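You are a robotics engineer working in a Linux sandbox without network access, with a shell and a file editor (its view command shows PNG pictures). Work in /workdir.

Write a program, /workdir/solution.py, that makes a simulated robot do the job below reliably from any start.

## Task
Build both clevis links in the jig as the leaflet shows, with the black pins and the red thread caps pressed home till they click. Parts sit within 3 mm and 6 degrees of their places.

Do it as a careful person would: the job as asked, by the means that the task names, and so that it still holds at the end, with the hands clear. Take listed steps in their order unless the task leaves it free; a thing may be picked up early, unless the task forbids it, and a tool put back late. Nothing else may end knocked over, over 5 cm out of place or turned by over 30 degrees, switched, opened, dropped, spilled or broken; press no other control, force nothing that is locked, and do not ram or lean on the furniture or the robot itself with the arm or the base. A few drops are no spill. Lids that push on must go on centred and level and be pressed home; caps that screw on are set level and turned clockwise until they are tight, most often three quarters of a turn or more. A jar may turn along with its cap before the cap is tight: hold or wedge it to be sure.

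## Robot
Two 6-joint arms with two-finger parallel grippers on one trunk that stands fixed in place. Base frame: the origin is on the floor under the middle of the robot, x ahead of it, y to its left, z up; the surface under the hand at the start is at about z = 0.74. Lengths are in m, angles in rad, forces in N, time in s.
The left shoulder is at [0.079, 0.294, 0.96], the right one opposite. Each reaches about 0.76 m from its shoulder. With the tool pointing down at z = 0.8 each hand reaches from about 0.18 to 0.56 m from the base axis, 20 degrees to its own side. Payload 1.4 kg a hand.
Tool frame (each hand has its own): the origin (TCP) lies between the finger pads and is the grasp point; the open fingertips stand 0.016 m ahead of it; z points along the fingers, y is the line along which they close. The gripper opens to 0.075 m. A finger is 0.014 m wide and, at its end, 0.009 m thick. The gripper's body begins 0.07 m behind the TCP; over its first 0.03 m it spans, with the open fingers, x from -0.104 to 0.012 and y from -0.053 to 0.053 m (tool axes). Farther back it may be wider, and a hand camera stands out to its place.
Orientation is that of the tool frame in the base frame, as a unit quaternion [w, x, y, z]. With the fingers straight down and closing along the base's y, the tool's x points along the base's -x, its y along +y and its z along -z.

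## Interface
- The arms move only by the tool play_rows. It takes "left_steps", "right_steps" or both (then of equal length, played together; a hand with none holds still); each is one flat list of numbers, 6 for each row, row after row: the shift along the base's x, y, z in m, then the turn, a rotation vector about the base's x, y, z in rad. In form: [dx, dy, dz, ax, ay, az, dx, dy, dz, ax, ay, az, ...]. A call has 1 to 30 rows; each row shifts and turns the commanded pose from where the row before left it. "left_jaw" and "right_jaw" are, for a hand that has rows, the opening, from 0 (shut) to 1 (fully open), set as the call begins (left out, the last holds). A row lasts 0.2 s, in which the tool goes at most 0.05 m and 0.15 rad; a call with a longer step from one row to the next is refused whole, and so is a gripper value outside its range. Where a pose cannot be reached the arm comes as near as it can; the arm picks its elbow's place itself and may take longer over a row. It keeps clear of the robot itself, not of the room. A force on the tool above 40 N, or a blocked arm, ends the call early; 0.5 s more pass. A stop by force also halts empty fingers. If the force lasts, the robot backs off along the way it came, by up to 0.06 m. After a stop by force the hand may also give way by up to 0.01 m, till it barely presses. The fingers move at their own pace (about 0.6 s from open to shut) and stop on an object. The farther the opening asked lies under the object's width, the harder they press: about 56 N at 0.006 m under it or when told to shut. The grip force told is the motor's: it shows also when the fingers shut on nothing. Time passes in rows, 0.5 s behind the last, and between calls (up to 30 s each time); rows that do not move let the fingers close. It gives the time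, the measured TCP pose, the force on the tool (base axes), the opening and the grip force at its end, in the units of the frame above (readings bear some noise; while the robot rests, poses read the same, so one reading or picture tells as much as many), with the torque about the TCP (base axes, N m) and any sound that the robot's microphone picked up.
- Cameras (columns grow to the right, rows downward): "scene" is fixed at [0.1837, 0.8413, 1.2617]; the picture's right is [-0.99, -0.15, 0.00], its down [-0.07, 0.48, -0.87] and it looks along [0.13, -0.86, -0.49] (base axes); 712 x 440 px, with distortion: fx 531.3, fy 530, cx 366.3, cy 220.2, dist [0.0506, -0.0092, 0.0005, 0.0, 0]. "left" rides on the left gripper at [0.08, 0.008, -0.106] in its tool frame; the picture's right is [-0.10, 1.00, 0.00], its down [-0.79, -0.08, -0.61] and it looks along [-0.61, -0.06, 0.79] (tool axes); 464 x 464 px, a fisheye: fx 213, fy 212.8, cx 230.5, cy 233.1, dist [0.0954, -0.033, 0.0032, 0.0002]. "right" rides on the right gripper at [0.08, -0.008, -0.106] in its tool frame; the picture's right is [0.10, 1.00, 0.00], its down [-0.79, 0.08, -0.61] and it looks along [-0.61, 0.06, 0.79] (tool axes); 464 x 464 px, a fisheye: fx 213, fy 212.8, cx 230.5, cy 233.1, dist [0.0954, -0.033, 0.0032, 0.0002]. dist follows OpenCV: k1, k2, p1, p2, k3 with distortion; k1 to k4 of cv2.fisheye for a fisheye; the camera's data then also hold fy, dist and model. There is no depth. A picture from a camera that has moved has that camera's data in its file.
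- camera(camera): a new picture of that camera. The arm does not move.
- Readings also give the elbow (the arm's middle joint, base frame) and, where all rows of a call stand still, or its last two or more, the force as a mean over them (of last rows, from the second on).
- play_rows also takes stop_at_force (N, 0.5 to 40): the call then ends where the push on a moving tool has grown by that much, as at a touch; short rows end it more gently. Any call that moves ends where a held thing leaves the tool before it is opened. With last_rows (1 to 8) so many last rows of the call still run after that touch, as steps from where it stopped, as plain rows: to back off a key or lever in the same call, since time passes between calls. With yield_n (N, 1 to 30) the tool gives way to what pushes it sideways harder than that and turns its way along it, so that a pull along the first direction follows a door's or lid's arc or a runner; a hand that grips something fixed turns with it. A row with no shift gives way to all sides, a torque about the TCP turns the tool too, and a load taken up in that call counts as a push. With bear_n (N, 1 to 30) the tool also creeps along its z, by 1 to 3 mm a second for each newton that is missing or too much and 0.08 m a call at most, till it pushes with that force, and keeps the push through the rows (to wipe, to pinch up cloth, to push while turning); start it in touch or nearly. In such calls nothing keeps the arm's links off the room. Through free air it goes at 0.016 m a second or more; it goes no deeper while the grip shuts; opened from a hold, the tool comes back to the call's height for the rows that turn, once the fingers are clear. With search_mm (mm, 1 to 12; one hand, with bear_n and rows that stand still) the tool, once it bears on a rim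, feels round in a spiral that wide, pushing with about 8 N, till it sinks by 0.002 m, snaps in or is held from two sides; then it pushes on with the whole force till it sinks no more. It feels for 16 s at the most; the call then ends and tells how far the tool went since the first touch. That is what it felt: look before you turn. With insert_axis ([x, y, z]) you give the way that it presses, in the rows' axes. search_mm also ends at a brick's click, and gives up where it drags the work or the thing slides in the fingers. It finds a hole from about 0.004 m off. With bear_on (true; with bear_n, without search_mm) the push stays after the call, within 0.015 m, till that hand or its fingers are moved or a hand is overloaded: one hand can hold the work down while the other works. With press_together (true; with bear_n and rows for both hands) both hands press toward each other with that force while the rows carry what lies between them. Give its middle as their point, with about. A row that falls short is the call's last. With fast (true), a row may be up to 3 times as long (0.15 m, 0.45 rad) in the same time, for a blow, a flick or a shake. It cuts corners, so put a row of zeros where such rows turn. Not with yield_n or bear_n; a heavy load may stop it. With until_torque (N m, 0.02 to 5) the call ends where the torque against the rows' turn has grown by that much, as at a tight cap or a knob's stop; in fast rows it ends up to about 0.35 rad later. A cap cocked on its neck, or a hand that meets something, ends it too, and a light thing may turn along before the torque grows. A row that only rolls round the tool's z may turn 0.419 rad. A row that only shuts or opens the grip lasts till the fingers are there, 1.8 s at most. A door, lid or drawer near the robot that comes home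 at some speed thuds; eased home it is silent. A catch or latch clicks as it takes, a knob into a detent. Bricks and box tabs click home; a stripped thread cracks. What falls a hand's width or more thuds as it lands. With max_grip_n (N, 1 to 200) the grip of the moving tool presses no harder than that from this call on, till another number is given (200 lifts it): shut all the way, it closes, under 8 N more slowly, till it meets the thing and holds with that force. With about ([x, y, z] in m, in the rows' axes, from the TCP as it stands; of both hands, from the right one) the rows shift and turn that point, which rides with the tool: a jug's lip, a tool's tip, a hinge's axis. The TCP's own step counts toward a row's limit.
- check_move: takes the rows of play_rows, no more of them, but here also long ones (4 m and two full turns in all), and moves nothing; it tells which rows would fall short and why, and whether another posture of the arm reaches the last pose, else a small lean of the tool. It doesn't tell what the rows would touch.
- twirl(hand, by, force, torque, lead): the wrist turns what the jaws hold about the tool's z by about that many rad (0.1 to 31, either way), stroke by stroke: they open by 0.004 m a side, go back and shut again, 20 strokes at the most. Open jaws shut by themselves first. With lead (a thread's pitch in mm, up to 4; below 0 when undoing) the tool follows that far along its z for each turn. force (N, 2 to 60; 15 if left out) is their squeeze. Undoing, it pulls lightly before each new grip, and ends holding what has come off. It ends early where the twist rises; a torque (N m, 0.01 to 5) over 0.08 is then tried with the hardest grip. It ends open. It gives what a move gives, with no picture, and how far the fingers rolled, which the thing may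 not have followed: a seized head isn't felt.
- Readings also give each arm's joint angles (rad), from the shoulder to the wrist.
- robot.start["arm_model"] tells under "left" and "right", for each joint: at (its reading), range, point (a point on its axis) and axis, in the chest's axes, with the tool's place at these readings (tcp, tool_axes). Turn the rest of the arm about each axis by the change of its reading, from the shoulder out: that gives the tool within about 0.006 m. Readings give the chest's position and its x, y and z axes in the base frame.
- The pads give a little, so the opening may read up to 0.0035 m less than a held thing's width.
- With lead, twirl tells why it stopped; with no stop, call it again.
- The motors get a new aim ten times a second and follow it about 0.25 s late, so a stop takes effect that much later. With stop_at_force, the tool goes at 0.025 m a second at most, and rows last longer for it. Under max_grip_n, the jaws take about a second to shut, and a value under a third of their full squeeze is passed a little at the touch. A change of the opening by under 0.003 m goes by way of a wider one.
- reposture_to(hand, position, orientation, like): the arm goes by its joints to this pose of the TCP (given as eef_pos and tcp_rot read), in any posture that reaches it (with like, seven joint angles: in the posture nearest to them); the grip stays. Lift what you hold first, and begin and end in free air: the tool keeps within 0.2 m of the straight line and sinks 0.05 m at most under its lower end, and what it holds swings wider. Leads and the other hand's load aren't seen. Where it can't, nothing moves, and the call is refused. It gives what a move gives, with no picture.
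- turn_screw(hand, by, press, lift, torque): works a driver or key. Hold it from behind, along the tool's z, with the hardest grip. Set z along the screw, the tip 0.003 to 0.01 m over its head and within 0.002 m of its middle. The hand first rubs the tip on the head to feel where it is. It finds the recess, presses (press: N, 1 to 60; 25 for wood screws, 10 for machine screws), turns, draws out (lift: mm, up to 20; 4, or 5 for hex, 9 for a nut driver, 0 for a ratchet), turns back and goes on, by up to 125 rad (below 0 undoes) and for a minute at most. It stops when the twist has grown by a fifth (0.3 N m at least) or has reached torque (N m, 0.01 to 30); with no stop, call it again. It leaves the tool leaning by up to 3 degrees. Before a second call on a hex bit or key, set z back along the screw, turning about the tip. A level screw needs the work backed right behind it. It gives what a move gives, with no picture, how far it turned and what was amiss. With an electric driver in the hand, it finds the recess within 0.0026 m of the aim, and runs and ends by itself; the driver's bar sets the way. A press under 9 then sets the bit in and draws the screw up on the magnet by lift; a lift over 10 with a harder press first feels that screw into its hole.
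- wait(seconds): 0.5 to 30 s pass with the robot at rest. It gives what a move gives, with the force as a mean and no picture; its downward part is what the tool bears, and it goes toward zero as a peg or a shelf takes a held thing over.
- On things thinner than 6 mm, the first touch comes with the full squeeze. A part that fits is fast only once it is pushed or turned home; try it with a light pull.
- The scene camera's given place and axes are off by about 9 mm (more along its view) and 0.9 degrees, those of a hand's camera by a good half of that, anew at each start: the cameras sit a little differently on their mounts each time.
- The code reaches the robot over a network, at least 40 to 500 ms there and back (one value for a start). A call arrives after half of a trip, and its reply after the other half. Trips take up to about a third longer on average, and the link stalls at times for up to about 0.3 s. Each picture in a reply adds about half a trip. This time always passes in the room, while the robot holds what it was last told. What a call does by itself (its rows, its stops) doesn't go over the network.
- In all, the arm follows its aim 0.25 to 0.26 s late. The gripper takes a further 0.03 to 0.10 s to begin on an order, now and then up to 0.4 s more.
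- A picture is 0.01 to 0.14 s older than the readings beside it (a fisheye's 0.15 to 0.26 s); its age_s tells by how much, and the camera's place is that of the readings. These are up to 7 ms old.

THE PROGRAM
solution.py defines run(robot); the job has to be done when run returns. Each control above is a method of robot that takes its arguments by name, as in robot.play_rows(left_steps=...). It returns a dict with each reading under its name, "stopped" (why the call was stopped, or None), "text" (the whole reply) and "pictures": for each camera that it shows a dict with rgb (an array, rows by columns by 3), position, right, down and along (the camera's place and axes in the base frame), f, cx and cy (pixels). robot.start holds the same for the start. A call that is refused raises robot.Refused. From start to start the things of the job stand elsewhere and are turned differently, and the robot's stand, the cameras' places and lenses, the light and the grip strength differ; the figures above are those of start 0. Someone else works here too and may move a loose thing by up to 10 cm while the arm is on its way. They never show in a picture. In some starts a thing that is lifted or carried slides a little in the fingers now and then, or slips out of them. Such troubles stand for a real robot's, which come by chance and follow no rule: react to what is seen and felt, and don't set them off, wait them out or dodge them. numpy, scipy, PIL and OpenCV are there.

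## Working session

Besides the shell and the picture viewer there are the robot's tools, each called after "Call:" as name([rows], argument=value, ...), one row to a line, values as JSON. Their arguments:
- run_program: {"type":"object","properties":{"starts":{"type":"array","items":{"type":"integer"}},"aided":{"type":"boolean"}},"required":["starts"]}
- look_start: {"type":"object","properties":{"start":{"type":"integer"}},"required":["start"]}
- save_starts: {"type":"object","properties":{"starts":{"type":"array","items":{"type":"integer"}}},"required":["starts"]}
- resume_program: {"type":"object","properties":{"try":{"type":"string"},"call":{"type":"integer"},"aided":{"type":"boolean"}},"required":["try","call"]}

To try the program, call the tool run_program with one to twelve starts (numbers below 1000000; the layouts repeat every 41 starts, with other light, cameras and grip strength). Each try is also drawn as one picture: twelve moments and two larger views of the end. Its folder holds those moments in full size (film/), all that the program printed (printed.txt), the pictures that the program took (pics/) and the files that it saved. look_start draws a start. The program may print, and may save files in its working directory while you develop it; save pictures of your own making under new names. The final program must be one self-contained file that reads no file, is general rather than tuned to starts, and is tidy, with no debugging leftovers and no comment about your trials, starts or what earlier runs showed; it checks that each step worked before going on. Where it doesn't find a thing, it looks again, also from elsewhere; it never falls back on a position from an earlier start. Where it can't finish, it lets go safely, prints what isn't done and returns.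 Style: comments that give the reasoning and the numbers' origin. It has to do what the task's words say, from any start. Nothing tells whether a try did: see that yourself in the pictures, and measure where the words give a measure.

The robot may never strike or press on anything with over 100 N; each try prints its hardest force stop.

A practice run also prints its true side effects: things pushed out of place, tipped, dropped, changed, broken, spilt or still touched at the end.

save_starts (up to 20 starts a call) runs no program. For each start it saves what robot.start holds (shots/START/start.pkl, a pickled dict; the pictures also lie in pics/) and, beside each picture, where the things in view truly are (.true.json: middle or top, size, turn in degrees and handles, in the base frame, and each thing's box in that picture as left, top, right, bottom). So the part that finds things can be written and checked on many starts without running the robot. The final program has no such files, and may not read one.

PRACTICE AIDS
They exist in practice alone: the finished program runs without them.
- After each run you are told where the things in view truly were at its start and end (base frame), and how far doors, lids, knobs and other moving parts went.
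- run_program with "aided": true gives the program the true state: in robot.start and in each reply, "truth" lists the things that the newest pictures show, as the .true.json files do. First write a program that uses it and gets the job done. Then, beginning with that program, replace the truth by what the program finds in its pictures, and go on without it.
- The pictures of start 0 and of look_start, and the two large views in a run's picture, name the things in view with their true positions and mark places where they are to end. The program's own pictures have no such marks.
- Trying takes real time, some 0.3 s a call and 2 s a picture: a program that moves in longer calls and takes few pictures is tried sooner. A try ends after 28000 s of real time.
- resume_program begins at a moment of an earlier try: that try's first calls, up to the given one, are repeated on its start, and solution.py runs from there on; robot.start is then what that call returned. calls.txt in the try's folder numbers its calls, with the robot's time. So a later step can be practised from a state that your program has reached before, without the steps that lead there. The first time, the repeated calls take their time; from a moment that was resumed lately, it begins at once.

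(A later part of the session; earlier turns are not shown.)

```bash
cd /workdir; cat src/55_find.py
```

```text
# ---------------------------------------------------------------- finding the loose parts

def resting(height, tilt=0, axis=1):
    return pose((0, 0, height * MM), rot(axis, tilt * DEG))


# The ways a part can rest on the table, the usual one first.
RESTS = {"blue": [resting(4.5)], "green": [resting(4.5)], "fork": [resting(11.9), resting(12.3, 90, 0)],
         "bush": [resting(5.5), resting(5.5, 180), resting(8.5, 73)],
         "pin": [resting(21.5), resting(7.6, 82), resting(21.5, 180)],
         "cap": [resting(8.2, 90), resting(11), resting(11, 180)]}
# What stands out by its colour, seen from above: its height, and stretches of x with their half-widths (mm).
PATCHES = {"blue": (5, [(-62, 62, 9)]), "green": (5, [(-50, 50, 9)]), "fork": (14, [(-20, 0, 12), (10, 33, 6)]),
           "bush": (8, [(0, 0, 9.5)]), "pin": (35, [(0, 0, 9)]), "cap": (12, [(0, 0, 9.5)]),
           "rack": (12, [(0, 52, 22)])}
PATCH_MIDDLE = {"pin": (0, 0, 14.5 * MM), "fork": (20 * MM, 0, 0)}      # elsewhere it is the origin
CELL = 0.002
TABLE_AREA = ((0.168, 0.80), (-0.50, 0.50))
TABLE_AXES = np.arange(0.17, 0.95, 0.005), np.arange(-0.7, 0.7, 0.005)


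def around(point, reach):
    """A window of the table; a part that was moved may lie a little under the slab."""
    return [(max(value - reach, low - 0.05), min(value + reach, high + 0.05))
            for value, (low, high) in zip(point, TABLE_AREA)]


def colours(view):
    """For each kind of thing, how much each pixel looks like it (-1 to 1). Ratios of colours ignore shadows."""
    red, green, blue = np.moveaxis(np.log(np.maximum(cv2.GaussianBlur(view.rgb, (0, 0), 0.7), 0) + 15), -1, 0)
    warm, leafy, light = red - blue, green - (red + blue) / 2, (red + green + blue) / 3 - np.log(195)
    scores = {"blue": [(-warm - 0.5) / 0.15], "green": [(leafy - 0.2) / 0.1], "cap": [(red - green - 0.5) / 0.15],
              "bush": [(warm - 0.25) / 0.12, (0.55 - red + green) / 0.1], "rack": [(warm - 0.2) / 0.1],
              "pin": [(-light - 0.7) / 0.2, (0.4 - np.abs(warm + 0.1)) / 0.1, (0.2 - leafy) / 0.1],
              "fork": [(-warm - 0.1) / 0.09, (warm + 0.5) / 0.1, (light + 1.0) / 0.2],
              "table": [np.clip((warm + 0.08) / 0.2, -0.6, 0.6)]}
    return {kind: np.clip(np.min(score, 0), -1, 1).astype(np.float32) for kind, score in scores.items()}


def patch_kernel(kind, yaw):
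    """Averages the colour score over a part's patch, less its mean in a band round it."""
    reach = 60 if kind == "rack" else 46 if kind in ("blue", "green", "fork") else 13
    axis = np.arange(-reach, reach + 1) * CELL / MM
    x, y, _ = np.moveaxis(grid(axis, axis, 0) @ rot(2, yaw), -1, 0)
    y = np.maximum(np.abs(y) - 63, 0) if kind == "rack" else y
    beyond = np.min([np.hypot(x - np.clip(x, a, b), y) - half for a, b, half in PATCHES[kind][1]], 0)
    inner, outer = beyond < 0, (beyond > 6) & (beyond < 13)
    return (inner / inner.sum() - outer / outer.sum()) / 2


def patches(kind, views, masks, window, height=None):
    """Scores and poses (at the patch's height) of the spots that have a kind's colour and size, best first."""
    points = grid(*(np.arange(a, b, CELL) for a, b in window), TABLE + (height or PATCHES[kind][0]) * MM)
    seen = top_view(views, [view.colours[kind] for view in views], masks, points)
    yaws = {"fork": np.arange(0, 360, 12), "blue": np.arange(0, 180, 6), "green": np.arange(0, 180, 6),
            "rack": np.arange(0, 180, 5)}.get(kind, np.zeros(1)) * DEG
    scores = np.array([cv2.filter2D(seen, -1, patch_kernel(kind, yaw), borderType=cv2.BORDER_CONSTANT) for yaw in yaws])
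    best = scores.max(0)
    peaks = np.argwhere((best > 0.3) & (best == cv2.dilate(best, np.ones((11, 11), np.uint8))))
    found = [(best[i, j], pose(points[i, j], rot(2, yaws[scores[:, i, j].argmax()]))) for i, j in peaks]
    return sorted(found, key=lambda entry: -entry[0])[:12]


def is_upright(kind, T):
    """Whether a round part stands on one of its ends, so that its turn does not show."""
    return kind in ("bush", "pin", "cap") and abs(T[2, 2]) > 0.9


def on_table(kind, T, shift, turn, lift=0.1):
    """The covariance of a part that rests on something level; a lying pin may lean on a ledge."""
    leans = kind == "pin" and not is_upright(kind, T)
    tilt = 6 if leans else 0.7
    return spread((shift, shift, lift + 2 * leans), (tilt, tilt, 0 if is_upright(kind, T) else turn), T[:3, :3].T,
                  PATCH_MIDDLE.get(kind, (0, 0, 0)))


def clear_views(views, masks, point, count):
    """The nearest views that show a point and what is round it."""
    rings = point + lathe([(0.012, 0), (0.028, 0)], n=8)
    ranked = []
    for view, mask in zip(views, masks):
        shown = sample(mask, view.project(rings)[None])[0]
        if shown[:8].mean() > 0.6:
            ranked.append((np.linalg.norm(view.T[:3, 3] - point) / shown.mean() ** 2, view))
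    return [view for _, view in sorted(ranked, key=lambda entry: entry[0])[:count]]


def fit_all(views, shape, T, cov, screens=(), trials=600):
    """One pose from several pictures; each picture's own place is good to about a millimetre."""
    fits = []
    for view in views:
        fits.append(fit(view, shape, T, cov, screens, trials))
        if fits[-1].match < 0.45:
            break
        T, cov, trials = fits[-1].T, fits[-1].cov + spread((1.5, 1.5, 0), 0.3, T[:3, :3].T), 400
    return Fit(T, cov, np.mean([f.match for f in fits]), fits[0].length, np.mean([f.support for f in fits]))


def convincing(kind, found, colour):
    """colour, match and support each run from 0 to 1; the limits lie between the sums of parts and of clutter."""
    return colour + found.match + found.support > {"pin": 1.9, "fork": 1.6, "cap": 1.9}.get(kind, 1.7)


def identify(kind, views, spot, floors, screens):
    """Try the ways in which a part could rest so that its patch lies at the spot; return the best fit."""
    best, merit = Fit(spot, None), 0
    mark = PATCH_MIDDLE.get(kind, (0, 0, 0))
    shift, trials = (6, 4000) if kind == "fork" else (4, 500)
    for rest in RESTS[kind]:
        even = is_upright(kind, rest) or kind in NESTS
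        for floor, yaw in product(floors, [0] if even else [0, 180] if kind == "fork" else range(0, 360, 30)):
            T = pose((0, 0, floor), spot[:3, :3] @ rot(2, yaw * DEG)) @ rest
            # The patch was placed at a guessed height; it truly lies somewhere along that line of sight.
            T[:2, 3] += views[0].on_level(views[0].project(spot[:3, 3]), act(T, mark)[2])[:2] - act(T, mark)[:2]
            found = fit_all(views, SHAPES[kind], T, on_table(kind, T, shift, 10), screens, trials)
            # An unusual way of lying has to fit clearly better.
            worth = found.match + found.support - (0 if rest is RESTS[kind][0] else 0.15)
            if worth > merit:
                best, merit = found, worth
        if merit > (1.1 if kind == "fork" else 1.5):
            break
    return best


def find_walls(table):
    """A map of heights for the leaflet at the back and a wall at the side, from the map of how much the
    table's colour shows; both are bluer than it."""
    cell, (xs, ys) = 0.005, TABLE_AXES
    points = grid(xs, ys, TABLE)
    x, y, _ = np.moveaxis(grid(*(MAP_CORNER[i] + np.arange(MAP_SIZE[i]) * MM for i in (0, 1)), 0), -1, 0)
    heights = np.zeros(MAP_SIZE, np.float32)
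    for side in (1, -1):
        across = table[(xs > 0.3) & (xs < 0.6)].mean(0)[::side]
        drop = np.convolve(across, np.repeat([-1 / 6, 1 / 6], 6), "same") * (ys > 0.42) * (ys < 0.66)
        if drop.max() > 0.25:
            heights[side * y > ys[drop.argmax()] - 0.01] = 2
    # The leaflet is 0.42 m wide and leans back by some 25 degrees; 22 are allowed for.
    best, local = (0, 0, None), grid(np.arange(-36, 37) * cell, np.arange(-50, 51) * cell, 0)
    for yaw in np.arange(-40, 41, 2) * DEG:
        depth, along, _ = np.moveaxis(local @ rot(2, yaw), -1, 0)
        board = (np.abs(along) < 0.21) & (depth > 0) & (depth < 0.06)
        round_it = (np.abs(along) < 0.24) & (np.abs(depth) < 0.06) & ~board
        score = cv2.filter2D(table, -1, round_it / round_it.sum() - board / board.sum()) * (xs > 0.45)[:, None]
        i = np.unravel_index(score.argmax(), score.shape)
        best = max(best, (score[i], yaw, points[i]), key=lambda entry: entry[0])
    score, yaw, foot = best
    if score > 0.1:
        depth, along, _ = np.moveaxis((np.dstack([x, y, 0 * x]) - foot) @ rot(2, yaw), -1, 0)
        board = (np.abs(along) < 0.225) & (depth > -0.01)
        heights[board] = np.maximum(heights[board], TABLE + np.minimum(2.5 * (depth[board] + 0.01), 0.25))
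    return heights


class Part:
    def __init__(self, kind, T):
        self.kind, self.T, self.shape = kind, T, SHAPES[kind]
        self.seen_in = None                 # the picture that last showed it
        self.way_out = np.zeros(3)          # if it is stuck halfway in its seat, the shift that frees it
        self.failures = 0

    def middle(self):
        return act(self.T, PATCH_MIDDLE.get(self.kind, (0, 0, 0)))

    def core(self):
        """Points along the part's middle, about a centimetre apart."""
        ends = {"blue": (-60, 60), "green": (-48, 48), "fork": (0, 50), "pin": (-16, 14.5)}.get(self.kind, (0, 0))
        axis = UP if self.kind == "pin" else (1, 0, 0)
        return act(self.T, np.outer(np.linspace(*ends, round((ends[1] - ends[0]) / 10) + 1) * MM, axis))

    def covers(self, points, margin):
        return np.linalg.norm(self.core()[:, None, :2] - np.reshape(points, (-1, 3))[:, :2], axis=-1).min() < margin


class World:
    """What is known of the things on the table. Poses of seated parts are kept in the jig's frame."""

    def __init__(self, calibration, views):
        self.calibration, self.loose, self.seated, self.rack = calibration, [], {}, None
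        self.hints = {kind: [] for kind in SHAPES}      # (weight, point): where a missing part may be
        for view in views:
            view.colours = colours(view)
        masks = [plain_sight(view, self.fixed()) for view in views]
        for _, spot in patches("rack", views, masks, TABLE_AREA)[:2]:
            near = clear_views(views, masks, spot[:3, 3], 3)
            turns = [raised(spot, TABLE - spot[2, 3]) @ turn for turn in (np.eye(4), pose((0.052, 0, 0), rot(2, np.pi)))]
            found = max((fit_all(near, RACK, T, spread((6, 6, 0.4), (0.3, 0.3, 3))) for T in turns), key=lambda f: f.support)
            if found.match > 0.7:
                self.rack = found.T
                break
        masks = [plain_sight(view, self.fixed()) for view in views]
        table = top_view(views, [view.colours["table"] for view in views], masks, grid(*TABLE_AXES, TABLE))
        # A median over 55 mm wipes the loose parts out of this map.
        self.table = cv2.medianBlur(np.uint8(128 + 127 * table), 11) / 127 - 1
        self.walls = find_walls(self.table)

    def fixed(self):
        jig = self.calibration.jig()
        return ([(JIG, jig)] + [(part.shape, jig @ part.T) for part in self.seated.values()]
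                + [(RACK, self.rack)] * (self.rack is not None))

    def parts(self, kind):
        return [part for part in self.loose if part.kind == kind]

    def beside(self, parts, margin):
        """The loose parts of other kinds that come within the margin of these."""
        return [other for other in self.loose
                if any(other.kind != part.kind and other.covers(part.core(), margin) for part in parts)]

    def things(self, without=None):
        return self.fixed() + [(part.shape, part.T) for part in self.loose if part is not without]

    def room(self, without=None):
        return Room(self.things(without), self.walls)

    def notice(self, views, window=TABLE_AREA):
        """Bring the list of loose parts up to date with what these pictures show of a window of the table."""
        jig = self.calibration.jig()
        hiding = [(part.shape, jig @ part.T) for part in self.seated.values()]
        screens = [(shape, T, 0) for shape, T in self.fixed()[1:]]
        for view in views:
            view.colours = colours(view)
        plain, off_jig, off_rack = ([plain_sight(view, hiding + more) for view in views]
                                    for more in ([], self.fixed()[:1], [(RACK, self.rack)] * (self.rack is not None)))
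        for part in list(self.loose):
            self.track(part, views, plain, window, screens)
        for kind in SHAPES:
            masks = off_rack if kind == "bush" else off_jig if kind in ("fork", "pin") else plain
            spots = patches(kind, views, masks, window)
            if kind == "pin":
                spots += patches(kind, views, masks, window, height=10)
            # What topples or drops may come to lie on the jig, the rack or a bar.
            bars = [(part.shape, part.T) for part in self.loose if part.kind in NESTS and kind not in NESTS]
            floors = Room(self.fixed() + bars, self.walls).tight if spots else None
            for score, spot in spots:
                fresh = [part for part in self.loose if part.seen_in in views]
                near = clear_views(views, masks, spot[:3, 3], 2)
                wanted = (1 if kind in NESTS else 4) - sum(part.kind == kind for part in fresh + list(self.seated.values()))
                if not wanted or not near or self.walls[tuple(cells(spot[:3, 3]))] > 0 or self.explained(spot, near[0], fresh):
                    continue
                under = np.unique(floors[tuple(cells(spot[:3, 3] + lathe([(0, 0), (0.012, 0)], n=8)).T)].round(3))
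                found = identify(kind, near, spot, under[:2], screens)
                if convincing(kind, found, score):
                    self.add(Part(kind, found.T), near[0])
                elif len(views) > 1:
                    self.hints[kind].append((score + found.match, spot[:3, 3]))

    @staticmethod
    def explained(spot, view, parts):
        """Whether a patch belongs to one of these parts."""
        return any(part.shape.hides((inv(part.T) @ view.T)[:3, 3], act(inv(part.T), spot[None, :3, 3]), 3 * MM)[0]
                   for part in parts)

    def track(self, part, views, masks, window, screens):
        middle = part.middle()
        near = clear_views(views, masks, middle, 2)
        if not near or not all(a < value < b for value, (a, b) in zip(middle, window)):
            return
        others = [(other.shape, other.T, 0) for other in self.loose if other is not part and other.covers(middle, 0.08)]
        found = fit_all(near, part.shape, part.T, on_table(part.kind, part.T, 4, 5), screens + others)
        points = np.array([middle]) + lathe([(0.006, 0)], n=8) if part.kind in ("pin", "bush", "cap") else part.core()
        colour = np.mean(sample(near[0].colours[part.kind], near[0].project(points)[None]))
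        if convincing(part.kind, found, 0.5 + 0.35 * colour):
            part.T, part.seen_in = found.T, near[0]
        elif colour < -0.8 and not any(shape.hides((inv(T) @ near[0].T)[:3, 3], act(inv(T), middle[None]))[0]
                                       for shape, T, _ in screens + others):
            self.loose.remove(part)

    def add(self, part, view):
        """A part that shows where another was thought to lie takes its place."""
        same = [other for other in self.loose if other.covers(part.core(), 0.012) and other.kind == part.kind]
        if not any(other.seen_in is view for other in same):
            part.seen_in, part.failures = view, max([other.failures for other in same], default=0)
            part.way_out = same[0].way_out if same else part.way_out
            self.loose = [other for other in self.loose if other not in same] + [part]
```

```bash
cd /workdir; cat src/60_plan.py src/65_look.py
```

```text
# ---------------------------------------------------------------- choosing grips

def skin(shape):
    """Points all over a shape, about 2 mm apart or closer."""
    points = []
    for corners in shape.corners:
        for a, b, c in corners[ConvexHull(corners).simplices]:
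            a, b, c = sorted((a, b, c), key=lambda p: np.linalg.norm(p - (a + b + c) / 3))
            n = int(np.linalg.norm(c - a) / 0.002) + 2
            for u in np.linspace(0, 1, n):
                points.extend(np.linspace(a + u * (c - a), b + u * (c - b), int(np.linalg.norm(b - a) * (1 - u) / 0.002) + 2))
    points = np.array(points)
    return points[np.unique(np.rint(points / 0.001), axis=0, return_index=True)[1]]


class Grips:
    """Tool poses G in a part's frame, with the part's width between the pads and how little they are liked."""

    def __init__(self, entries):
        self.G, self.width, self.cost = (np.array(column) for column in zip(*entries))


def grip(point, yaw, roll, tilt, pad, width, cost):
    """The part's point lies at pad = (x, z) in the tool frame; sizes in mm, angles in degrees."""
    R = rot(2, yaw * DEG) @ rot(0, roll * DEG) @ tool_axes(0, tilt * DEG)
    return pose((point - R @ (pad[0], 0, pad[1])) * MM, R), width * MM, cost


def near_tip(tilt, depth):
    """A spot on the pad that lies about `depth` above its lowest corner when it is tilted so."""
    angle = tilt * DEG
    corner = np.array([6 if tilt > 0 else -5, 16]) if abs(tilt) > 30 else np.array([0.5 + tilt / 30 * 5.5, 16])
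    lowest = max(x * np.sin(angle) + 16 * np.cos(angle) for x in (6, -5))
    up = -np.array([np.sin(angle), np.cos(angle)])
    return corner + up * (depth - lowest - corner @ up)


def list_grips(kind):
    tilts = (-25, -15, 0, 10, 20, 30, 38, 45, 50)
    if kind in NESTS:
        eye = NESTS[kind][1]
        for tilt, roll in product(tilts, (0, -7, 7, -13, 13)):
            # Leaning sideways, the pads hold a flat bar by its edges only.
            for x in (0, -eye / 2, eye / 2):
                yield grip((x, 0, 0), 0, roll, tilt, near_tip(tilt, 3.4 - abs(roll) / 6), 17.5, 0.3 * (x != 0) + abs(roll) / 8)
            for yaw, end, shift in product((-35, -25, 25, 35), (1, -1), (0, 3)):
                yield grip((end * eye, 0, 0), yaw, roll, tilt, near_tip(tilt, 3.4 - abs(roll) / 5) + (shift, 0), 25.2,
                           1.5 + abs(roll) / 8 + shift / 10)
    elif kind == "fork":
        for tilt, yaw in product(tilts, (0, 180)):
            yield grip((21, 0, 2), yaw, 0, tilt, near_tip(tilt, 7), 24.5, 0)
            yield grip((22.65, 0, 0), yaw + 90, 0, tilt, near_tip(tilt, 7), 69.8, 1)
            yield grip((21, 0, 0), yaw, 90, tilt, near_tip(tilt, 5), 23.8, 0)
            for roll, x in product(range(-80, 91, 10), (45, 49, 54)):
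                yield grip((x, 0, 0), yaw, roll, tilt, near_tip(tilt, 5), 11.5, 0.8 + (x - 45) / 40)
    else:
        for tilt in (0, 10, 20, 30, 38, 44, 50, 55, 60, 68, 78, 90, 105, 120, 135, 150, 165, 180):
            for tilt in {tilt, -tilt if 0 < tilt < 180 else tilt}:
                if kind == "bush":
                    # The nearer the fingertips it is held, the deeper it can be led into the bar.
                    yield grip((0, 0, 4.8), 0, 0, tilt, near_tip(tilt, 4.2) if abs(tilt) <= 20 else (0, 11.8), 20, 0)
                    yield grip((0, 0, -3), 0, 0, tilt, near_tip(np.clip(wrap((tilt + 180) * DEG) / DEG, -45, 45), 3), 14.8, 1)
                elif kind == "pin":
                    yield grip((0, 0, 16.5 if abs(tilt) <= 60 else 14.5), 0, 0, tilt, (0, 11.5), 17.4, 0)
                    for z in (-3, -13):
                        yield grip((0, 0, z), 0, 0, tilt, (0, 12.5), 9.8, 2)
                else:
                    for z, pad in product((0, 4, 7), ((-1, 11.5), (0, 13))):
                        # Seen along its axis, its distance from the camera does not matter.
                        askew = abs(np.sin((tilt + 35) * DEG))
                        yield grip((0, 0, z), 0, 0, tilt, pad, 16.5, abs(z - 3) / 30 + (pad[1] - 11.5) / 3 + 1.5 * askew)
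        if kind == "cap":
            for roll, tilt in product((90, -90), (0, 20, 40)):
                yield grip((0, 0, 0), 0, roll, tilt, near_tip(tilt, 4.5), 21.7, 0.5)


def usable_grips(kind):
    """Those grips in which the pads meet the part only where they are meant to."""
    points, kept = skin(SHAPES[kind]), []
    for G, width, cost in list_grips(kind):
        x, y, z = act(inv(G), points).T / MM
        between = (z < 16.5) & (x < 6.8) & (x > -5.8 - (16 - z) * 1.07)
        leaning = abs(G[2, 1]) * 9 if kind in NESTS else 0
        if between.any() and np.abs(y[between]).max() < width / MM / 2 + 0.4 + leaning / 2:
            kept.append((G, width, cost))
    return Grips(kept)


GRIPS = {kind: usable_grips(kind) for kind in SHAPES}
# The turns that leave a part looking the same.
TURNS = {kind: pose(R=rot(0 if kind == "fork" else 2, np.arange(0, 360, 10 if kind in ("bush", "pin", "cap") else 180) * DEG))
         for kind in SHAPES}
HOVER = pose((0, 0, -0.035))        # from here the camera sees a part whole, ahead of the fingertips
SPARE = 0.008                       # the jaws open this much wider than the part


def pose_costs(calibration, room, hand, T, opening):
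    """What speaks against each of these tool poses: infinite where it cannot be had."""
    q, slack = calibration.joints(hand, T)
    slack = np.minimum(slack, 2.75 - q[:, 2])       # folded more, the hand meets its own arm
    cost = np.where(slack > 0.03, 3 * np.maximum(0.3 - slack, 0), np.inf)
    ok = np.isfinite(cost)
    T, q, opening = T[ok], q[ok], (opening + np.zeros(len(T)))[ok]
    tips, body = fingers(T, opening), act(T, BODY)
    to_robot = gap_to_robot(hand, T, q, opening) / MM
    tight, near, wide, by_pins = (room.gap(*pair) / MM for pair in (
        (room.tight, tips), (room.near, tips), (room.wide, body), (room.by_pins, tips)))
    to_walls = np.minimum(room.gap(room.walls, body), room.gap(room.walls, tips)) / MM
    cost[ok] += np.where((to_robot > 3) & (tight > 0.3) & (wide > 2), 0, np.inf) + (
        np.clip(1.5 - to_robot / 8, 0, 1.5) + np.clip(-near / 4, 0, 0.8) + 0.5 * np.clip(1 - wide / 12, 0, 1)
        + np.clip(-by_pins / 8, 0, 1.2) + np.clip(-to_walls / 3, 0, 30))
    return cost


def grip_costs(calibration, room, hand, kind, way, grips, picking):
    """For each grip: the least cost of holding a part along these poses, to be picked up or let go at the
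    last one, and the turn of the part that gives it."""
    held = TURNS[kind] @ grips.G[:, None]
    T = way[-1] @ held
    lean, roll = np.arccos(np.clip(-T[..., 2, 2], -1, 1)) / DEG, np.arcsin(np.abs(T[..., 2, 1]).clip(0, 1)) / DEG
    base = np.where(lean < 63, 0.02 * np.maximum(lean - 8, 0) + 0.02 * roll, np.inf)
    worst, shut = np.zeros(base.shape), grips.width[:, None] + np.zeros_like(base)
    poses = [(T, shut + SPARE), (T, shut), (raised(T, 0.02), shut + SPARE * (not picking))]
    for P, opening in poses + ([(T @ HOVER, shut + SPARE)] if picking else [(W @ held, shut) for W in way[:-1]]):
        ok = np.isfinite(base + worst)
        if ok.any():
            worst[ok] = np.maximum(worst[ok], pose_costs(calibration, room, hand, P[ok], opening[ok]))
    return (base + worst).min(1), (base + worst).argmin(1)


def levelled(kind, T):
    """A round part's frame, spun so that its y is level: the listed grips then include level ones."""
    if kind not in ("bush", "pin", "cap"):
        return T
    y = unit(np.cross(UP, T[:3, 2])) if not is_upright(kind, T) else unit(np.cross(T[:3, 2], (1, 0, 0)))
    return pose(T[:3, 3], np.c_[np.cross(y, T[:3, 2]), y, T[:3, 2]])


# Heights over the plate (mm) of the seated parts' origins, and where a cap's middle lies on its fork.
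BAR_HEIGHT, FORK_HEIGHT = SADDLE + 4.5, 11.9
BUSH_HEIGHT, PIN_HEIGHT, CAP_ALONG = SADDLE + 9 - 4.1, 2 * FORK_HEIGHT - 8.2, 48.5
# From the first look down to where it is let go: shifts (mm) of a part from its seat, in its own frame.
APPROACH = {"blue": [(0, 0, 16), (0, 0, 1)], "green": [(0, 0, 16), (0, 0, 1)], "bush": [(0, 0, 16), (0, 0, 6)],
            "fork": [(43, 0, 9), (43, 0, 0)], "pin": [(0, 0, 37), (0, 0, 2)], "cap": [(0, 0, 28), (0, 0, -2.5)]}


def seat_pose(kind, nest, end):
    """Where a part belongs, in the jig's frame; end is +1 or -1 for the two ends of a nest."""
    x, hole, _ = NESTS[nest]
    outward = rot(2, (end or 1) * np.pi / 2)
    if kind == "cap":
        return pose(np.multiply((x, end * (hole + CAP_ALONG), FORK_HEIGHT), MM), outward @ rot(1, np.pi / 2))
    height = {"bush": BUSH_HEIGHT, "fork": FORK_HEIGHT, "pin": PIN_HEIGHT}.get(kind, BAR_HEIGHT)
    return pose(np.multiply((x, end * hole, height), MM), outward)


class Place:
    """Somewhere to bring a part: its poses on the way in. seat is (kind, nest, end), or None for a put-down."""

    def __init__(self, way, seat=None, cost=0.0):
        self.way, self.seat, self.cost = way, seat, cost


def seat_place(world, seat):
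    T = world.calibration.jig() @ seat_pose(*seat)
    return Place([T @ pose(np.multiply(shift, MM)) for shift in APPROACH[seat[0]]], seat)


def stopovers(world, room, kind):
    """Free spots where a part could be put down, in each way it can rest, to be gripped afresh."""
    on_table = cv2.resize(np.uint8(world.table > 0.15), None, fx=5, fy=5, interpolation=cv2.INTER_NEAREST)
    corner = np.rint((np.array([axis[0] for axis in TABLE_AXES]) - MAP_CORNER) / MM)
    on_table = cv2.warpAffine(on_table, np.array([[1, 0, corner[1]], [0, 1, corner[0]]]), MAP_SIZE[::-1])
    free = on_table & (room.tight < TABLE + MM) & (room.walls == 0)
    elbow_room = cv2.distanceTransform(np.uint8(free), cv2.DIST_L2, 3) * MM
    spots, places = grid(np.arange(0.24, 0.6, 0.01), np.arange(-0.36, 0.37, 0.01), TABLE).reshape(-1, 3), []
    for rest, dislike in PUT_DOWN[kind]:
        for yaw in [0] if is_upright(kind, rest) else np.arange(0, 180 if kind in NESTS else 360, 30) * DEG:
            core = Part(kind, pose(R=rot(2, yaw)) @ rest).core()
            space = elbow_room[tuple(np.moveaxis(cells(spots[:, None] + core), -1, 0))].min(1)
            for wish in ((0.42, 0), (0.38, 0.22), (0.38, -0.22), (0.5, 0.05)):
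                merit = np.minimum(space, 0.045) * 5 - np.linalg.norm(spots[:, :2] - wish, axis=1) - 9 * (space < 0.028)
                T = pose(spots[merit.argmax()], rot(2, yaw)) @ rest
                if merit.max() > -1 and not any(np.abs(T - place.way[-1]).max() < 0.03 for place in places):
                    places.append(Place([raised(T, 0.015), T], cost=dislike))
    if kind == "cap" and world.rack is not None:
        for cradle, turn in product(CRADLES, (0, np.pi)):
            T = world.rack @ cradle @ pose(R=rot(0, turn))
            if room.tight[tuple(cells(T[:3, 3]))] < T[2, 3]:
                places.append(Place([raised(T, 0.015), levelled(kind, T)], cost=2.5))
    return places


# How a part may be put down, and the cost of that: round things may roll off, a standing pin may topple.
PUT_DOWN = {"blue": [(resting(4.5), 2)], "green": [(resting(4.5), 2)], "fork": [(resting(11.9), 2)],
            "bush": [(resting(5.5), 2), (resting(9.6, 85), 5)], "pin": [(resting(21.5), 4), (resting(7.6, 82), 4)],
            "cap": [(resting(11), 4), (resting(11, 180), 4), (resting(8.2, 90), 5)]}


CHANCE = np.random.default_rng(0)


class Planner:
    """Finds the hand and grip that bring a part to its seat, if need be by way of one or two put-downs."""

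    def __init__(self, world, kind):
        self.world, self.kind, self.grips, self.room = world, kind, GRIPS[kind], world.room()

    def costs(self, way, picking, room=None):
        """Costs and turns, each by hand and grip."""
        both = [grip_costs(self.world.calibration, room or self.room, hand, self.kind, way, self.grips, picking)
                for hand in HANDS]
        return np.array([cost for cost, _ in both]), np.array([turn for _, turn in both])

    def onward(self, places, goal_costs, room):
        """For each stopover, the cost of getting from there to the goal."""
        take = np.array([self.costs(place.way[-1:], True, room)[0] for place in places]) + self.grips.cost
        put = np.array([self.costs(place.way, False, room)[0] for place in places])
        direct = (take + goal_costs).min((1, 2)) + [place.cost for place in places]
        twice = (take + (put + direct[:, None, None]).min(0)).min((1, 2)) + [place.cost for place in places]
        return np.minimum(direct, twice), put

    def choose(self, parts, seats, active, aside=False):
        """The next move, or None if there is none. With aside, it only takes a part to a free spot."""
        if not parts:
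            return None
        for part in parts:
            part.T = levelled(self.kind, part.T)
        goals = [seat_place(self.world, seat) for seat in seats]
        rooms = [self.world.room(part) for part in parts]
        takes = [self.costs([part.T], True, room) for part, room in zip(parts, rooms)]
        extra = self.grips.cost + np.array([[0.3 * (hand != active)] for hand in HANDS])
        # After failures chance has a say, so that the same grip is not tried over and over.
        takes = [(cost + extra + min(part.failures, 3) * CHANCE.random(cost.shape), turn)
                 for part, (cost, turn) in zip(parts, takes)]
        # A bush has only its thin flange to be held by; from a hand that leans far it is better gripped afresh.
        steep = (self.kind == "bush") * np.maximum(np.arccos(np.clip(-self.grips.G[:, 2, 2], -1, 1)) / DEG - 25, 0) / 2
        puts = [self.costs(goal.way, False)[0] + np.minimum(steep, 6) for goal in goals]
        table = np.array([[(take + put).min() for put in puts] for take, _ in takes])
        worth = np.minimum(table, 9) + [[min(take.min(), 30) / 10 + 2 * part.failures] for part, (take, _) in zip(parts, takes)]
        for i, k in sorted(zip(*linear_sum_assignment(worth)), key=lambda pair: worth[pair]):
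            (take, turn), total, place = takes[i], takes[i][0] + (np.inf if aside else puts[k]), goals[k]
            if total.min() > 4.5 and np.isfinite(take.min()):
                places = stopovers(self.world, self.room if aside else rooms[i], self.kind)
                for stop, rest, put in zip(places, *self.onward(places, puts[k], rooms[i])):
                    rest = min(rest, 20) if aside else rest
                    if (take + put + rest).min() < total.min():
                        total, place = take + put + rest, stop
            h, j = np.unravel_index(total.argmin(), total.shape)
            if np.isfinite(total[h, j]):
                G = TURNS[self.kind][turn[h, j]] @ self.grips.G[j]
                last = grip_costs(self.world.calibration, rooms[i], HANDS[h], self.kind, place.way,
                                  Grips([(G, self.grips.width[j], 0)]), False)[1][0]
                return Move(parts[i], HANDS[h], G, self.grips.width[j], place, last, goals[k], total[h, j])


class Move:
    """G is the tool's pose in the part's frame; place is where it goes now, goal its seat."""

    def __init__(self, part, hand, G, width, place, turn, goal, cost):
        self.part, self.hand, self.G, self.width = part, hand, G, width
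        self.place, self.turn, self.goal, self.cost = place, turn, goal, cost


# ---------------------------------------------------------------- looking for things with either hand

SEARCH_POINTS = np.array([(x, y, TABLE) for y in (-0.38, -0.22, -0.07, 0.07, 0.22, 0.38) for x in (0.15, 0.3, 0.46, 0.62)])
# Axes of the tool for looking, and where in them the camera has a free view past the fingers.
LOOKING = np.array([tool_axes(yaw * DEG, tilt * DEG) for yaw in range(-105, 106, 15) for tilt in range(-20, 51, 10)])
SIGHTS = np.array([far * unit((-np.tan(ahead * DEG), aside, 1))
                   for far in (0.175, 0.2, 0.23) for ahead in (-7, 6, 18, 28) for aside in (-0.5, 0, 0.5)])


class Station:
    """Both arms, and what they have seen and heard."""

    def __init__(self, robot):
        self.calibration, self.sounds, self.world = Calibration(), [], None
        self.arms = {hand: Arm(robot, hand, self.calibration, self.sounds) for hand in HANDS}
        # The hand that starts farther from the middle is the first to make room.
        self.active = max(HANDS, key=lambda hand: abs(self.arms[hand].read[1, 3]))

    def room(self):
        if self.world:
            return self.world.room()
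        # Until the table has been seen, the hands keep high over it and away from its far end and sides.
        walls = np.zeros(MAP_SIZE, np.float32)
        walls[470:] = walls[:, :200] = walls[:, -200:] = 2
        return Room([(Shape().piece(box((100, 700), (-600, 600), (740, 800))), np.eye(4))], walls)

    def park(self):
        self.arms[self.active].travel(own_side(self.active, *PARKING), self.room())

    def use(self, hand):
        """The hands cannot come within 0.2 m of each other, so one waits aside while the other works."""
        if self.active != hand:
            self.park()
        self.active = hand
        return self.arms[hand]

    def best_of(self, T, dislike, opening, room, hands=HANDS):
        """The hand and the index of the best of these ways (rows of tool poses); None if none can be had."""
        if not len(T):
            return None
        costs = {hand: dislike + 0.8 * (hand != self.active) + pose_costs(
            self.calibration, room, hand, T.reshape(-1, 4, 4), opening).reshape(len(T), -1).max(1) for hand in hands}
        hand = min(hands, key=lambda hand: costs[hand].min())
        return (hand, costs[hand].argmin()) if np.isfinite(costs[hand].min()) else None

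    def survey(self, shift):
        views = []
        for hand in sorted(HANDS, key=lambda hand: hand == self.active):
            arm, own = self.use(hand), []
            for *place, opening in SURVEY:
                arm.travel(pose(shift) @ own_side(hand, *place), self.room(), opening)
                own.append(arm.look())
            if arm.table_colour is None:
                arm.table_colour = table_colour(own)
                for view in own:
                    view.balance(arm.table_colour)
            views += own
        return views

    def look_round(self):
        """Find the jig, calibrate the arms on it and note the loose parts."""
        views = []
        for shift in ((0, 0, 0), (0.02, 0, 0.04)):
            views += self.survey(shift)
            self.calibration.forget()
            if calibrate(self.calibration, views):
                self.world = World(self.calibration, views)
                self.world.notice(views)
                say("found", [part.kind for part in self.world.loose])  #dbg
                return
        raise Trouble("the jig was not found")

    def lookouts(self, point, axes, opening, room):
        """Tool poses with these axes from which the camera sees a point: the poses, their lines of sight,
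        and how little they are liked."""
        R, own = np.repeat(axes, len(SIGHTS), 0), np.tile(SIGHTS, (len(axes), 1))
        sights = (R @ own[..., None])[..., 0]
        T = pose(point - sights - R @ (0.08, 0, -0.106), R)
        tips = fingers(T, opening)[:, :16]
        clear = ((room.gap(room.wide, tips) > 0.015) & (tips[..., 2].min(1) > TABLE + 0.05)
                 & ~SLAB.hides(point, point - sights, 0.014))
        behind = room.gap(room.near, point - sights[:, None] * np.linspace(0.1, 0.5, 12)[:, None]) < 0
        flat = np.maximum(np.arccos(-unit(sights)[:, 2]) / DEG - 35, 0)
        dislike = 3 * behind + 0.04 * flat + 10 * np.linalg.norm(own, axis=1) + 4 * np.abs(own[:, 1])
        return T[clear], unit(sights[clear]), dislike[clear]

    def view_of(self, point, yaw):
        """A picture of a spot from 0.2 m off, about along yaw; None if no hand gets there."""
        room = self.room()
        T, sights, dislike = self.lookouts(point, LOOKING, 0.02, room)
        # The spot is wanted in the open middle of the picture, 25 degrees from straight down.
        wish = rot(2, yaw) @ (0.42, 0, -0.91)
        dislike += 3 * np.linalg.norm(sights - wish, axis=1) + 2 * np.linalg.norm(T[:, :3, :3] @ (-0.35, 0, 0.94) - sights, axis=1)
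        best = self.best_of(T, dislike, 0.02, room)
        if best:
            arm = self.use(best[0])
            arm.travel(T[best[1]], room, 0.02)
            return arm.look()

    def search(self, kind, spots):
        """Look at these (point, yaw) in turn, until one more part of this kind is known."""
        count = len(self.world.parts(kind))
        for point, yaw in spots:
            view = self.view_of(np.r_[point[:2], TABLE], yaw)
            if view:
                self.world.notice([view], around(point, 0.15))
                say("search", kind, np.array(point), view.hand, [part.kind for part in self.world.loose])  #dbg
            if len(self.world.parts(kind)) > count:
                return True
            count = len(self.world.parts(kind))
        return False

    def find_again(self, part, point):
        """Forget where a part was thought to lie, and look for it round a point."""
        world = self.world
        world.loose = [other for other in world.loose if other is not part]
        known = world.parts(part.kind)
        under_slab = [(np.array([0.15, point[1], TABLE]), 0)] * int(point[0] < 0.28)
        if not self.search(part.kind, [(point, 0)] + under_slab + [(point, 1), (point, -1)]):
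            world.hints[part.kind].append((9, point))
        for other in world.parts(part.kind):
            if other not in known:
                other.failures = part.failures + 1

    def search_table(self, kind, yaw):
        """Look for a missing part: first at the likely spots, then all over the table."""
        hints = [point for _, point in sorted(self.world.hints[kind], key=lambda hint: -hint[0])[:4]]
        self.world.hints[kind] = []
        if kind == "cap" and self.world.rack is not None:
            hints.append(self.world.rack[:3, 3])
        # The grid is gone through from the side of the best hint, so that the hands change over only once.
        side = 1 if hints and hints[0][1] > 0 else -1
        return self.search(kind, [(point, yaw) for point in hints + list(SEARCH_POINTS[::-side])])
```

```bash
cd /workdir; cat src/70_skills.py src/80_job.py
```

```text
# ---------------------------------------------------------------- picking a part up and putting it down

PAD = np.array([0, 0, 11 * MM])             # where the pads hold, in the tool frame


class Load:
    """A part in a hand; H is its pose in the tool frame."""

    def __init__(self, part, H, tool):
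        self.shape, self.H, self.prior, self.match = part.shape, H, H, 0.0
        # The pads centre it and square it. How high it lay is known least well.
        level = tool[:3, :3].T @ np.c_[unit(np.cross(tool[:3, 1], UP)), tool[:3, 1], UP]
        self.cov = (spread((0.8, 0.3, 0.8), 0, H[:3, :3].T @ level)
                    + self.scatter(0, (1, 1.2, 1.5 if part.kind in NESTS else 1)))

    def scatter(self, shift, turn):
        """A covariance from deviations along the tool's axes."""
        G = inv(self.H)
        return spread(shift, turn, G[:3, :3], act(G, PAD))

    def refit(self, view, screens=()):
        """Measure how the part lies in the fingers; False if it should show but does not. Its distance from
        the camera hardly shows, so the fit starts from how it was gripped, unless it has clearly slid since."""
        if SLAB.hides(view.T[:3, 3], act(view.tool, [PAD]), 8 * MM)[0]:
            return True
        found = fit(view, self.shape, view.tool @ self.prior, self.cov, screens, 500)
        say("held", fmt(step_between(self.H, inv(view.tool) @ found.T)), "m%.2f s%.2f l%d" % (found.match, found.support, found.length))  #dbg
        if found.match < max(self.match - 0.15, 0.6):
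            slid = fit(view, self.shape, view.tool @ self.H, self.scatter((3, 0.5, 3), (3, 7, 3)), screens, 3000)
            say("SLID?", fmt(step_between(self.H, inv(view.tool) @ slid.T)), "m%.2f>%.2f s%.2f>%.2f" % (found.match, slid.match, found.support, slid.support))  #dbg
            if slid.match + slid.support > found.match + found.support + 0.25:
                found, self.prior = slid, inv(view.tool) @ slid.T
        if found.match > 0.45:
            self.H, self.match = inv(view.tool) @ found.T, found.match
        keep(view, self.shape, view.tool @ self.H, "held", screens)  #dbg
        return found.match > 0.45

    def shift(self, by):
        """Take the part to lie farther by this vector (tool axes) than the pictures had it."""
        self.H, self.prior = pose(by) @ self.H, pose(by) @ self.prior

    def points(self):
        return act(self.H, np.vstack(self.shape.corners)[::3])


class Carrier:
    """One arm moving one part."""

    def __init__(self, station, move):
        self.station, self.world, self.move = station, station.world, move
        self.part, self.kind = move.part, move.part.kind
        self.arm = station.use(move.hand)
        self.load = self.picked_at = self.turn = None

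    def first_look(self, hover, opening):
        """A picture of the part along another line than from the pose hover, if it can be with the wrist as there."""
        station, middle, room = self.station, self.part.middle(), self.world.room(self.part)
        T, sights, dislike = station.lookouts(middle, np.vstack([hover[None, :3, :3], LOOKING]), opening, room)
        parallax = np.arccos(np.clip(sights @ unit(middle - act(hover, (0.08, 0, -0.106))), -1, 1)) / DEG
        turn = np.linalg.norm(T[:, :3, :3] - hover[:3, :3], axis=(1, 2))
        best = station.best_of(T, dislike + np.maximum(40 - parallax, 0) / 10 + turn, opening, room, [self.arm.hand])
        say("lookout", best and ypr(T[best[1]]), best and "parallax %.0f steep %.0f" % (parallax[best[1]], np.arccos(-sights[best[1], 2]) / DEG))  #dbg
        self.arm.travel(T[best[1]] if best else self.arm.aloft(raised(hover, 0.05), 0), self.world.room(), opening)
        return self.arm.look()

    def approach(self):
        """Go up to the part; returns its pose as the hand sees it, or None if the plan no longer holds."""
        arm, world, move, part = self.arm, self.world, self.move, self.part
        opening, planned = move.width + SPARE, part.T
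        first = self.first_look(part.T @ move.G @ HOVER, opening)
        world.notice([first], around(part.middle(), 0.06))
        keep(first, part.shape, part.T, "hover")  #dbg
        say("first", fmt(step_between(planned, part.T)), part.seen_in is first)  #dbg
        if part not in world.loose or part.seen_in is not first:
            return None
        T, room = part.T @ move.G, world.room(part)
        if not np.isfinite(pose_costs(world.calibration, room, arm.hand, raised(T, 3 * MM)[None], opening)[0]):
            return None
        arm.travel(raised(T @ HOVER, 0.02), world.room())
        arm.line(T @ HOVER, step=0.01)
        # Away from the jig the hand's height over the table is known to only some 3 mm, so the part's distance is
        # taken from where the two lines of sight cross. The move between the pictures is good to 0.6 mm.
        seen, cov = part.T, on_table(self.kind, part.T, 3, 2, lift=2.5)
        around_it = [(shape, at, 0) for shape, at in world.things(part)[1:]]
        for view in (first, arm.look()):
            found = fit(view, part.shape, seen, cov, around_it, 800)
            keep(view, part.shape, found.T, "hover")  #dbg
            say("hover", fmt(step_between(part.T, found.T)), "m%.2f s%.2f l%d" % (found.match, found.support, found.length))  #dbg
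            if found.match > 0.5:
                seen, cov = found.T, found.cov + spread(0.6, 0.3)
            elif view is not first and found.length > 40 and not SLAB.hides(view.T[:3, 3], part.middle()[None], 0.02)[0]:
                return None         # it has been moved meanwhile
        return seen

    def pick(self, seen):
        arm, move, part = self.arm, self.move, self.part
        T = seen @ move.G
        arm.line(T @ pose((0, 0, -0.028)), raised(T @ pose((0, 0, -0.015)), 5 * MM), step=0.011)
        if not arm.settle(T, (1.5, 1.5, 1)):
            raise Trouble(f"the fingers do not get down to the {self.kind}")
        # Shutting, the pads move the part only along their own y and square it to themselves.
        missed = untwist(inv(arm.pose()) @ T) * (1, 0, 1, 0, 1, 0)
        arm.grip(0)
        say("width", arm.width / MM, move.width / MM, fmt(missed))  #dbg
        if not -4 * MM < arm.width - move.width < 2 * MM:
            raise Trouble(f"the fingers did not get the {self.kind}")
        self.load, self.picked_at = Load(part, twist(missed) @ inv(move.G), T), arm.pose()
        self.world.loose.remove(part)
        free = pose(part.way_out) @ arm.pose()
        arm.line(free, raised(free, 0.022), step=0.005 if part.way_out.any() else 0.012)
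        if not self.load.refit(arm.look()):
            raise Trouble(f"the {self.kind} does not lie in the fingers as it should")

    def holding(self):
        return self.load is not None and self.arm.width > 5 * MM

    def tool_for(self, T, shift=(0, 0, 0)):
        """The tool's pose that puts the part at T, shifted by so many mm in that frame."""
        return T @ pose(np.multiply(shift, MM)) @ self.turn @ inv(self.load.H)

    def cost_of(self, place, room):
        """The cost of bringing the part there as it is held now, and the best turn of it."""
        grips = Grips([(inv(self.load.H), self.move.width, 0)])
        cost, turn = grip_costs(self.world.calibration, room, self.arm.hand, self.kind, place.way, grips, False)
        return cost[0], turn[0] if np.isfinite(cost[0]) else self.move.turn

    def carry(self, place):
        """Take the part to the start of its way in."""
        room = self.world.room()
        self.turn = TURNS[self.kind][self.cost_of(place, room)[1]]
        self.arm.travel(self.tool_for(place.way[0]), room, load=self.load.points())

    def let_go(self):
        self.arm.grip(self.move.width + SPARE)
        self.part.T, self.load = self.arm.pose() @ self.load.H, None
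        self.arm.line(raised(self.arm.pose(), 0.02), step=0.01)

    def set_down(self, tool, T):
        """Lower the part until it rests at T, and leave it there; tool is the tool's pose for that."""
        self.arm.line(raised(tool, 4 * MM), step=0.008, learn=0.5)
        self.arm.line(raised(tool, -2 * MM), step=0.003, learn=0)
        self.arm.relax()
        self.let_go()
        self.part.T, self.part.way_out = T, np.zeros(3)
        self.world.loose.append(self.part)

    def put_down(self, place):
        self.carry(place)
        self.load.refit(self.arm.look())
        self.set_down(self.tool_for(place.way[-1]), place.way[-1] @ self.turn)

    def put_back(self):
        """Lay the part where it came from, or on a free spot if it came out of its seat."""
        room = self.world.room()
        if self.part.way_out.any():
            self.put_down(min(stopovers(self.world, room, self.kind), key=lambda place: self.cost_of(place, room)[0]))
        else:
            self.arm.travel(raised(self.picked_at, 0.02), room, load=self.load.points())
            self.set_down(self.picked_at, self.part.T)

    def withdraw(self):
        """Open the empty fingers and draw them up."""
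        arm, self.load = self.arm, None
        arm.grip(max(arm.width + 0.004, self.move.width + SPARE))
        arm.line(raised(arm.pose(), 0.025), step=0.012)


# ---------------------------------------------------------------- the whole job

ORDER = ("blue", "green", "bush", "fork", "pin", "cap")         # the leaflet's steps
NAMES = {"blue": "bar", "green": "bar", "bush": "bush", "fork": "fork", "pin": "lock pin", "cap": "thread cap"}


def seats_of(kind):
    return [(kind, kind, 0)] if kind in NESTS else [(kind, nest, end) for nest in NESTS for end in (1, -1)]


def step_before(seat):
    kind, nest, end = seat
    return None if kind in NESTS else (nest, nest, 0) if kind == "bush" else (ORDER[ORDER.index(kind) - 1], nest, end)


def persist(action, *arguments):
    """An arm that was stopped has backed off by itself, so what it was doing is worth trying again."""
    for last in (False, False, True):
        try:
            return action(*arguments)
        except Trouble as trouble:
            say("TROUBLE again", trouble)  #dbg
            if last:
                raise


class Job:
    def __init__(self, robot):
        self.station, self.fitter = Station(robot), None

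    def clear_hand(self):
        """Leave the fingers empty and clear; tells whether they still had the part, which is then laid down."""
        fitter = self.fitter
        fitter.arm.relax()
        if not fitter.holding():
            fitter.withdraw()
            return False
        if fitter.target is not None:
            fitter.back_out()
            fitter.target = None
        fitter.put_back()
        return True

    def make(self, move):
        """Make one move of one part, and tidy up if it goes wrong."""
        station, part = self.station, move.part
        self.fitter = fitter = persist(Fitter, station, move)
        try:
            seen = fitter.approach()
            if seen is None:
                say("REPLAN")  #dbg
                part.failures += 0.5
                if part.seen_in is not fitter.arm.seen:
                    station.find_again(part, part.middle())
                return
            fitter.pick(seen)
            if not move.place.seat:
                fitter.put_down(move.place)
                return
            fitter.fit_in()
        except Trouble as trouble:
            say("TROUBLE", trouble)  #dbg
            where, carried = fitter.arm.pose()[:3, 3], part not in station.world.loose
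            if persist(self.clear_hand) or fitter.target is None:
                persist(station.find_again, part, part.middle() if part in station.world.loose or not carried else where)
                return
        persist(fitter.finish)

    def plan(self, kind, seats):
        """The next move for these seats. A pin that has fallen onto one of the parts is taken away first,
        and so is any neighbour that leaves the fingers no room."""
        world, active = self.station.world, self.station.active
        parts = world.parts(kind)

        def aside(others):
            moves = (Planner(world, other.kind).choose([other], seats_of(other.kind)[:1], active, aside=True)
                     for other in others if other.failures < 4)
            return next(filter(None, moves), None)

        fallen = [pin for pin in world.beside(parts, 0.014) if pin.kind == "pin" and not is_upright("pin", pin.T)]
        return aside(fallen) or Planner(world, kind).choose(parts, seats, active) or aside(world.beside(parts, 0.05))

    def fill(self, kind):
        """Seat all parts of one kind."""
        station, world, yaws = self.station, self.station.world, [-0.3, 0.9, -1.1]
        for _ in range(5 * len(seats_of(kind)) + 8):
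            seats = [seat for seat in seats_of(kind)
                     if seat not in world.seated and step_before(seat) in (None, *world.seated)]
            if not seats or not yaws:
                return
            move = self.plan(kind, seats)
            if move:
                say("MOVE", move.goal.seat, move.hand, "cost %.1f w%.0f" % (move.cost, move.width / MM), move.part.T[:3, 3], ypr(move.part.T @ move.G), "direct" if move.place.seat else "via %s" % move.place.way[-1][:3, 3])  #dbg
                self.make(move)
                continue
            say("NO MOVE", kind, seats, [part.T[:3] for part in world.parts(kind)])  #dbg
            # Parts for which there is no move may have been seen wrongly.
            doubtful = [part for part in world.parts(kind) if part.failures < 3]
            for part in doubtful:
                persist(station.find_again, part, part.middle())
            if not doubtful and not persist(station.search_table, kind, yaws[0]):
                yaws.pop(0)

    def build(self):
        persist(self.station.look_round)
        for kind in ORDER:
            self.fill(kind)

    def leave(self):
        """Let go of whatever is still held, and take the working hand out of the way."""
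        if self.fitter and self.fitter.load:
            persist(self.clear_hand)
        persist(self.station.park)

    def undone(self):
        seated = self.station.world.seated if self.station.world else {}
        return [seat for kind in ORDER for seat in seats_of(kind) if seat not in seated]
```

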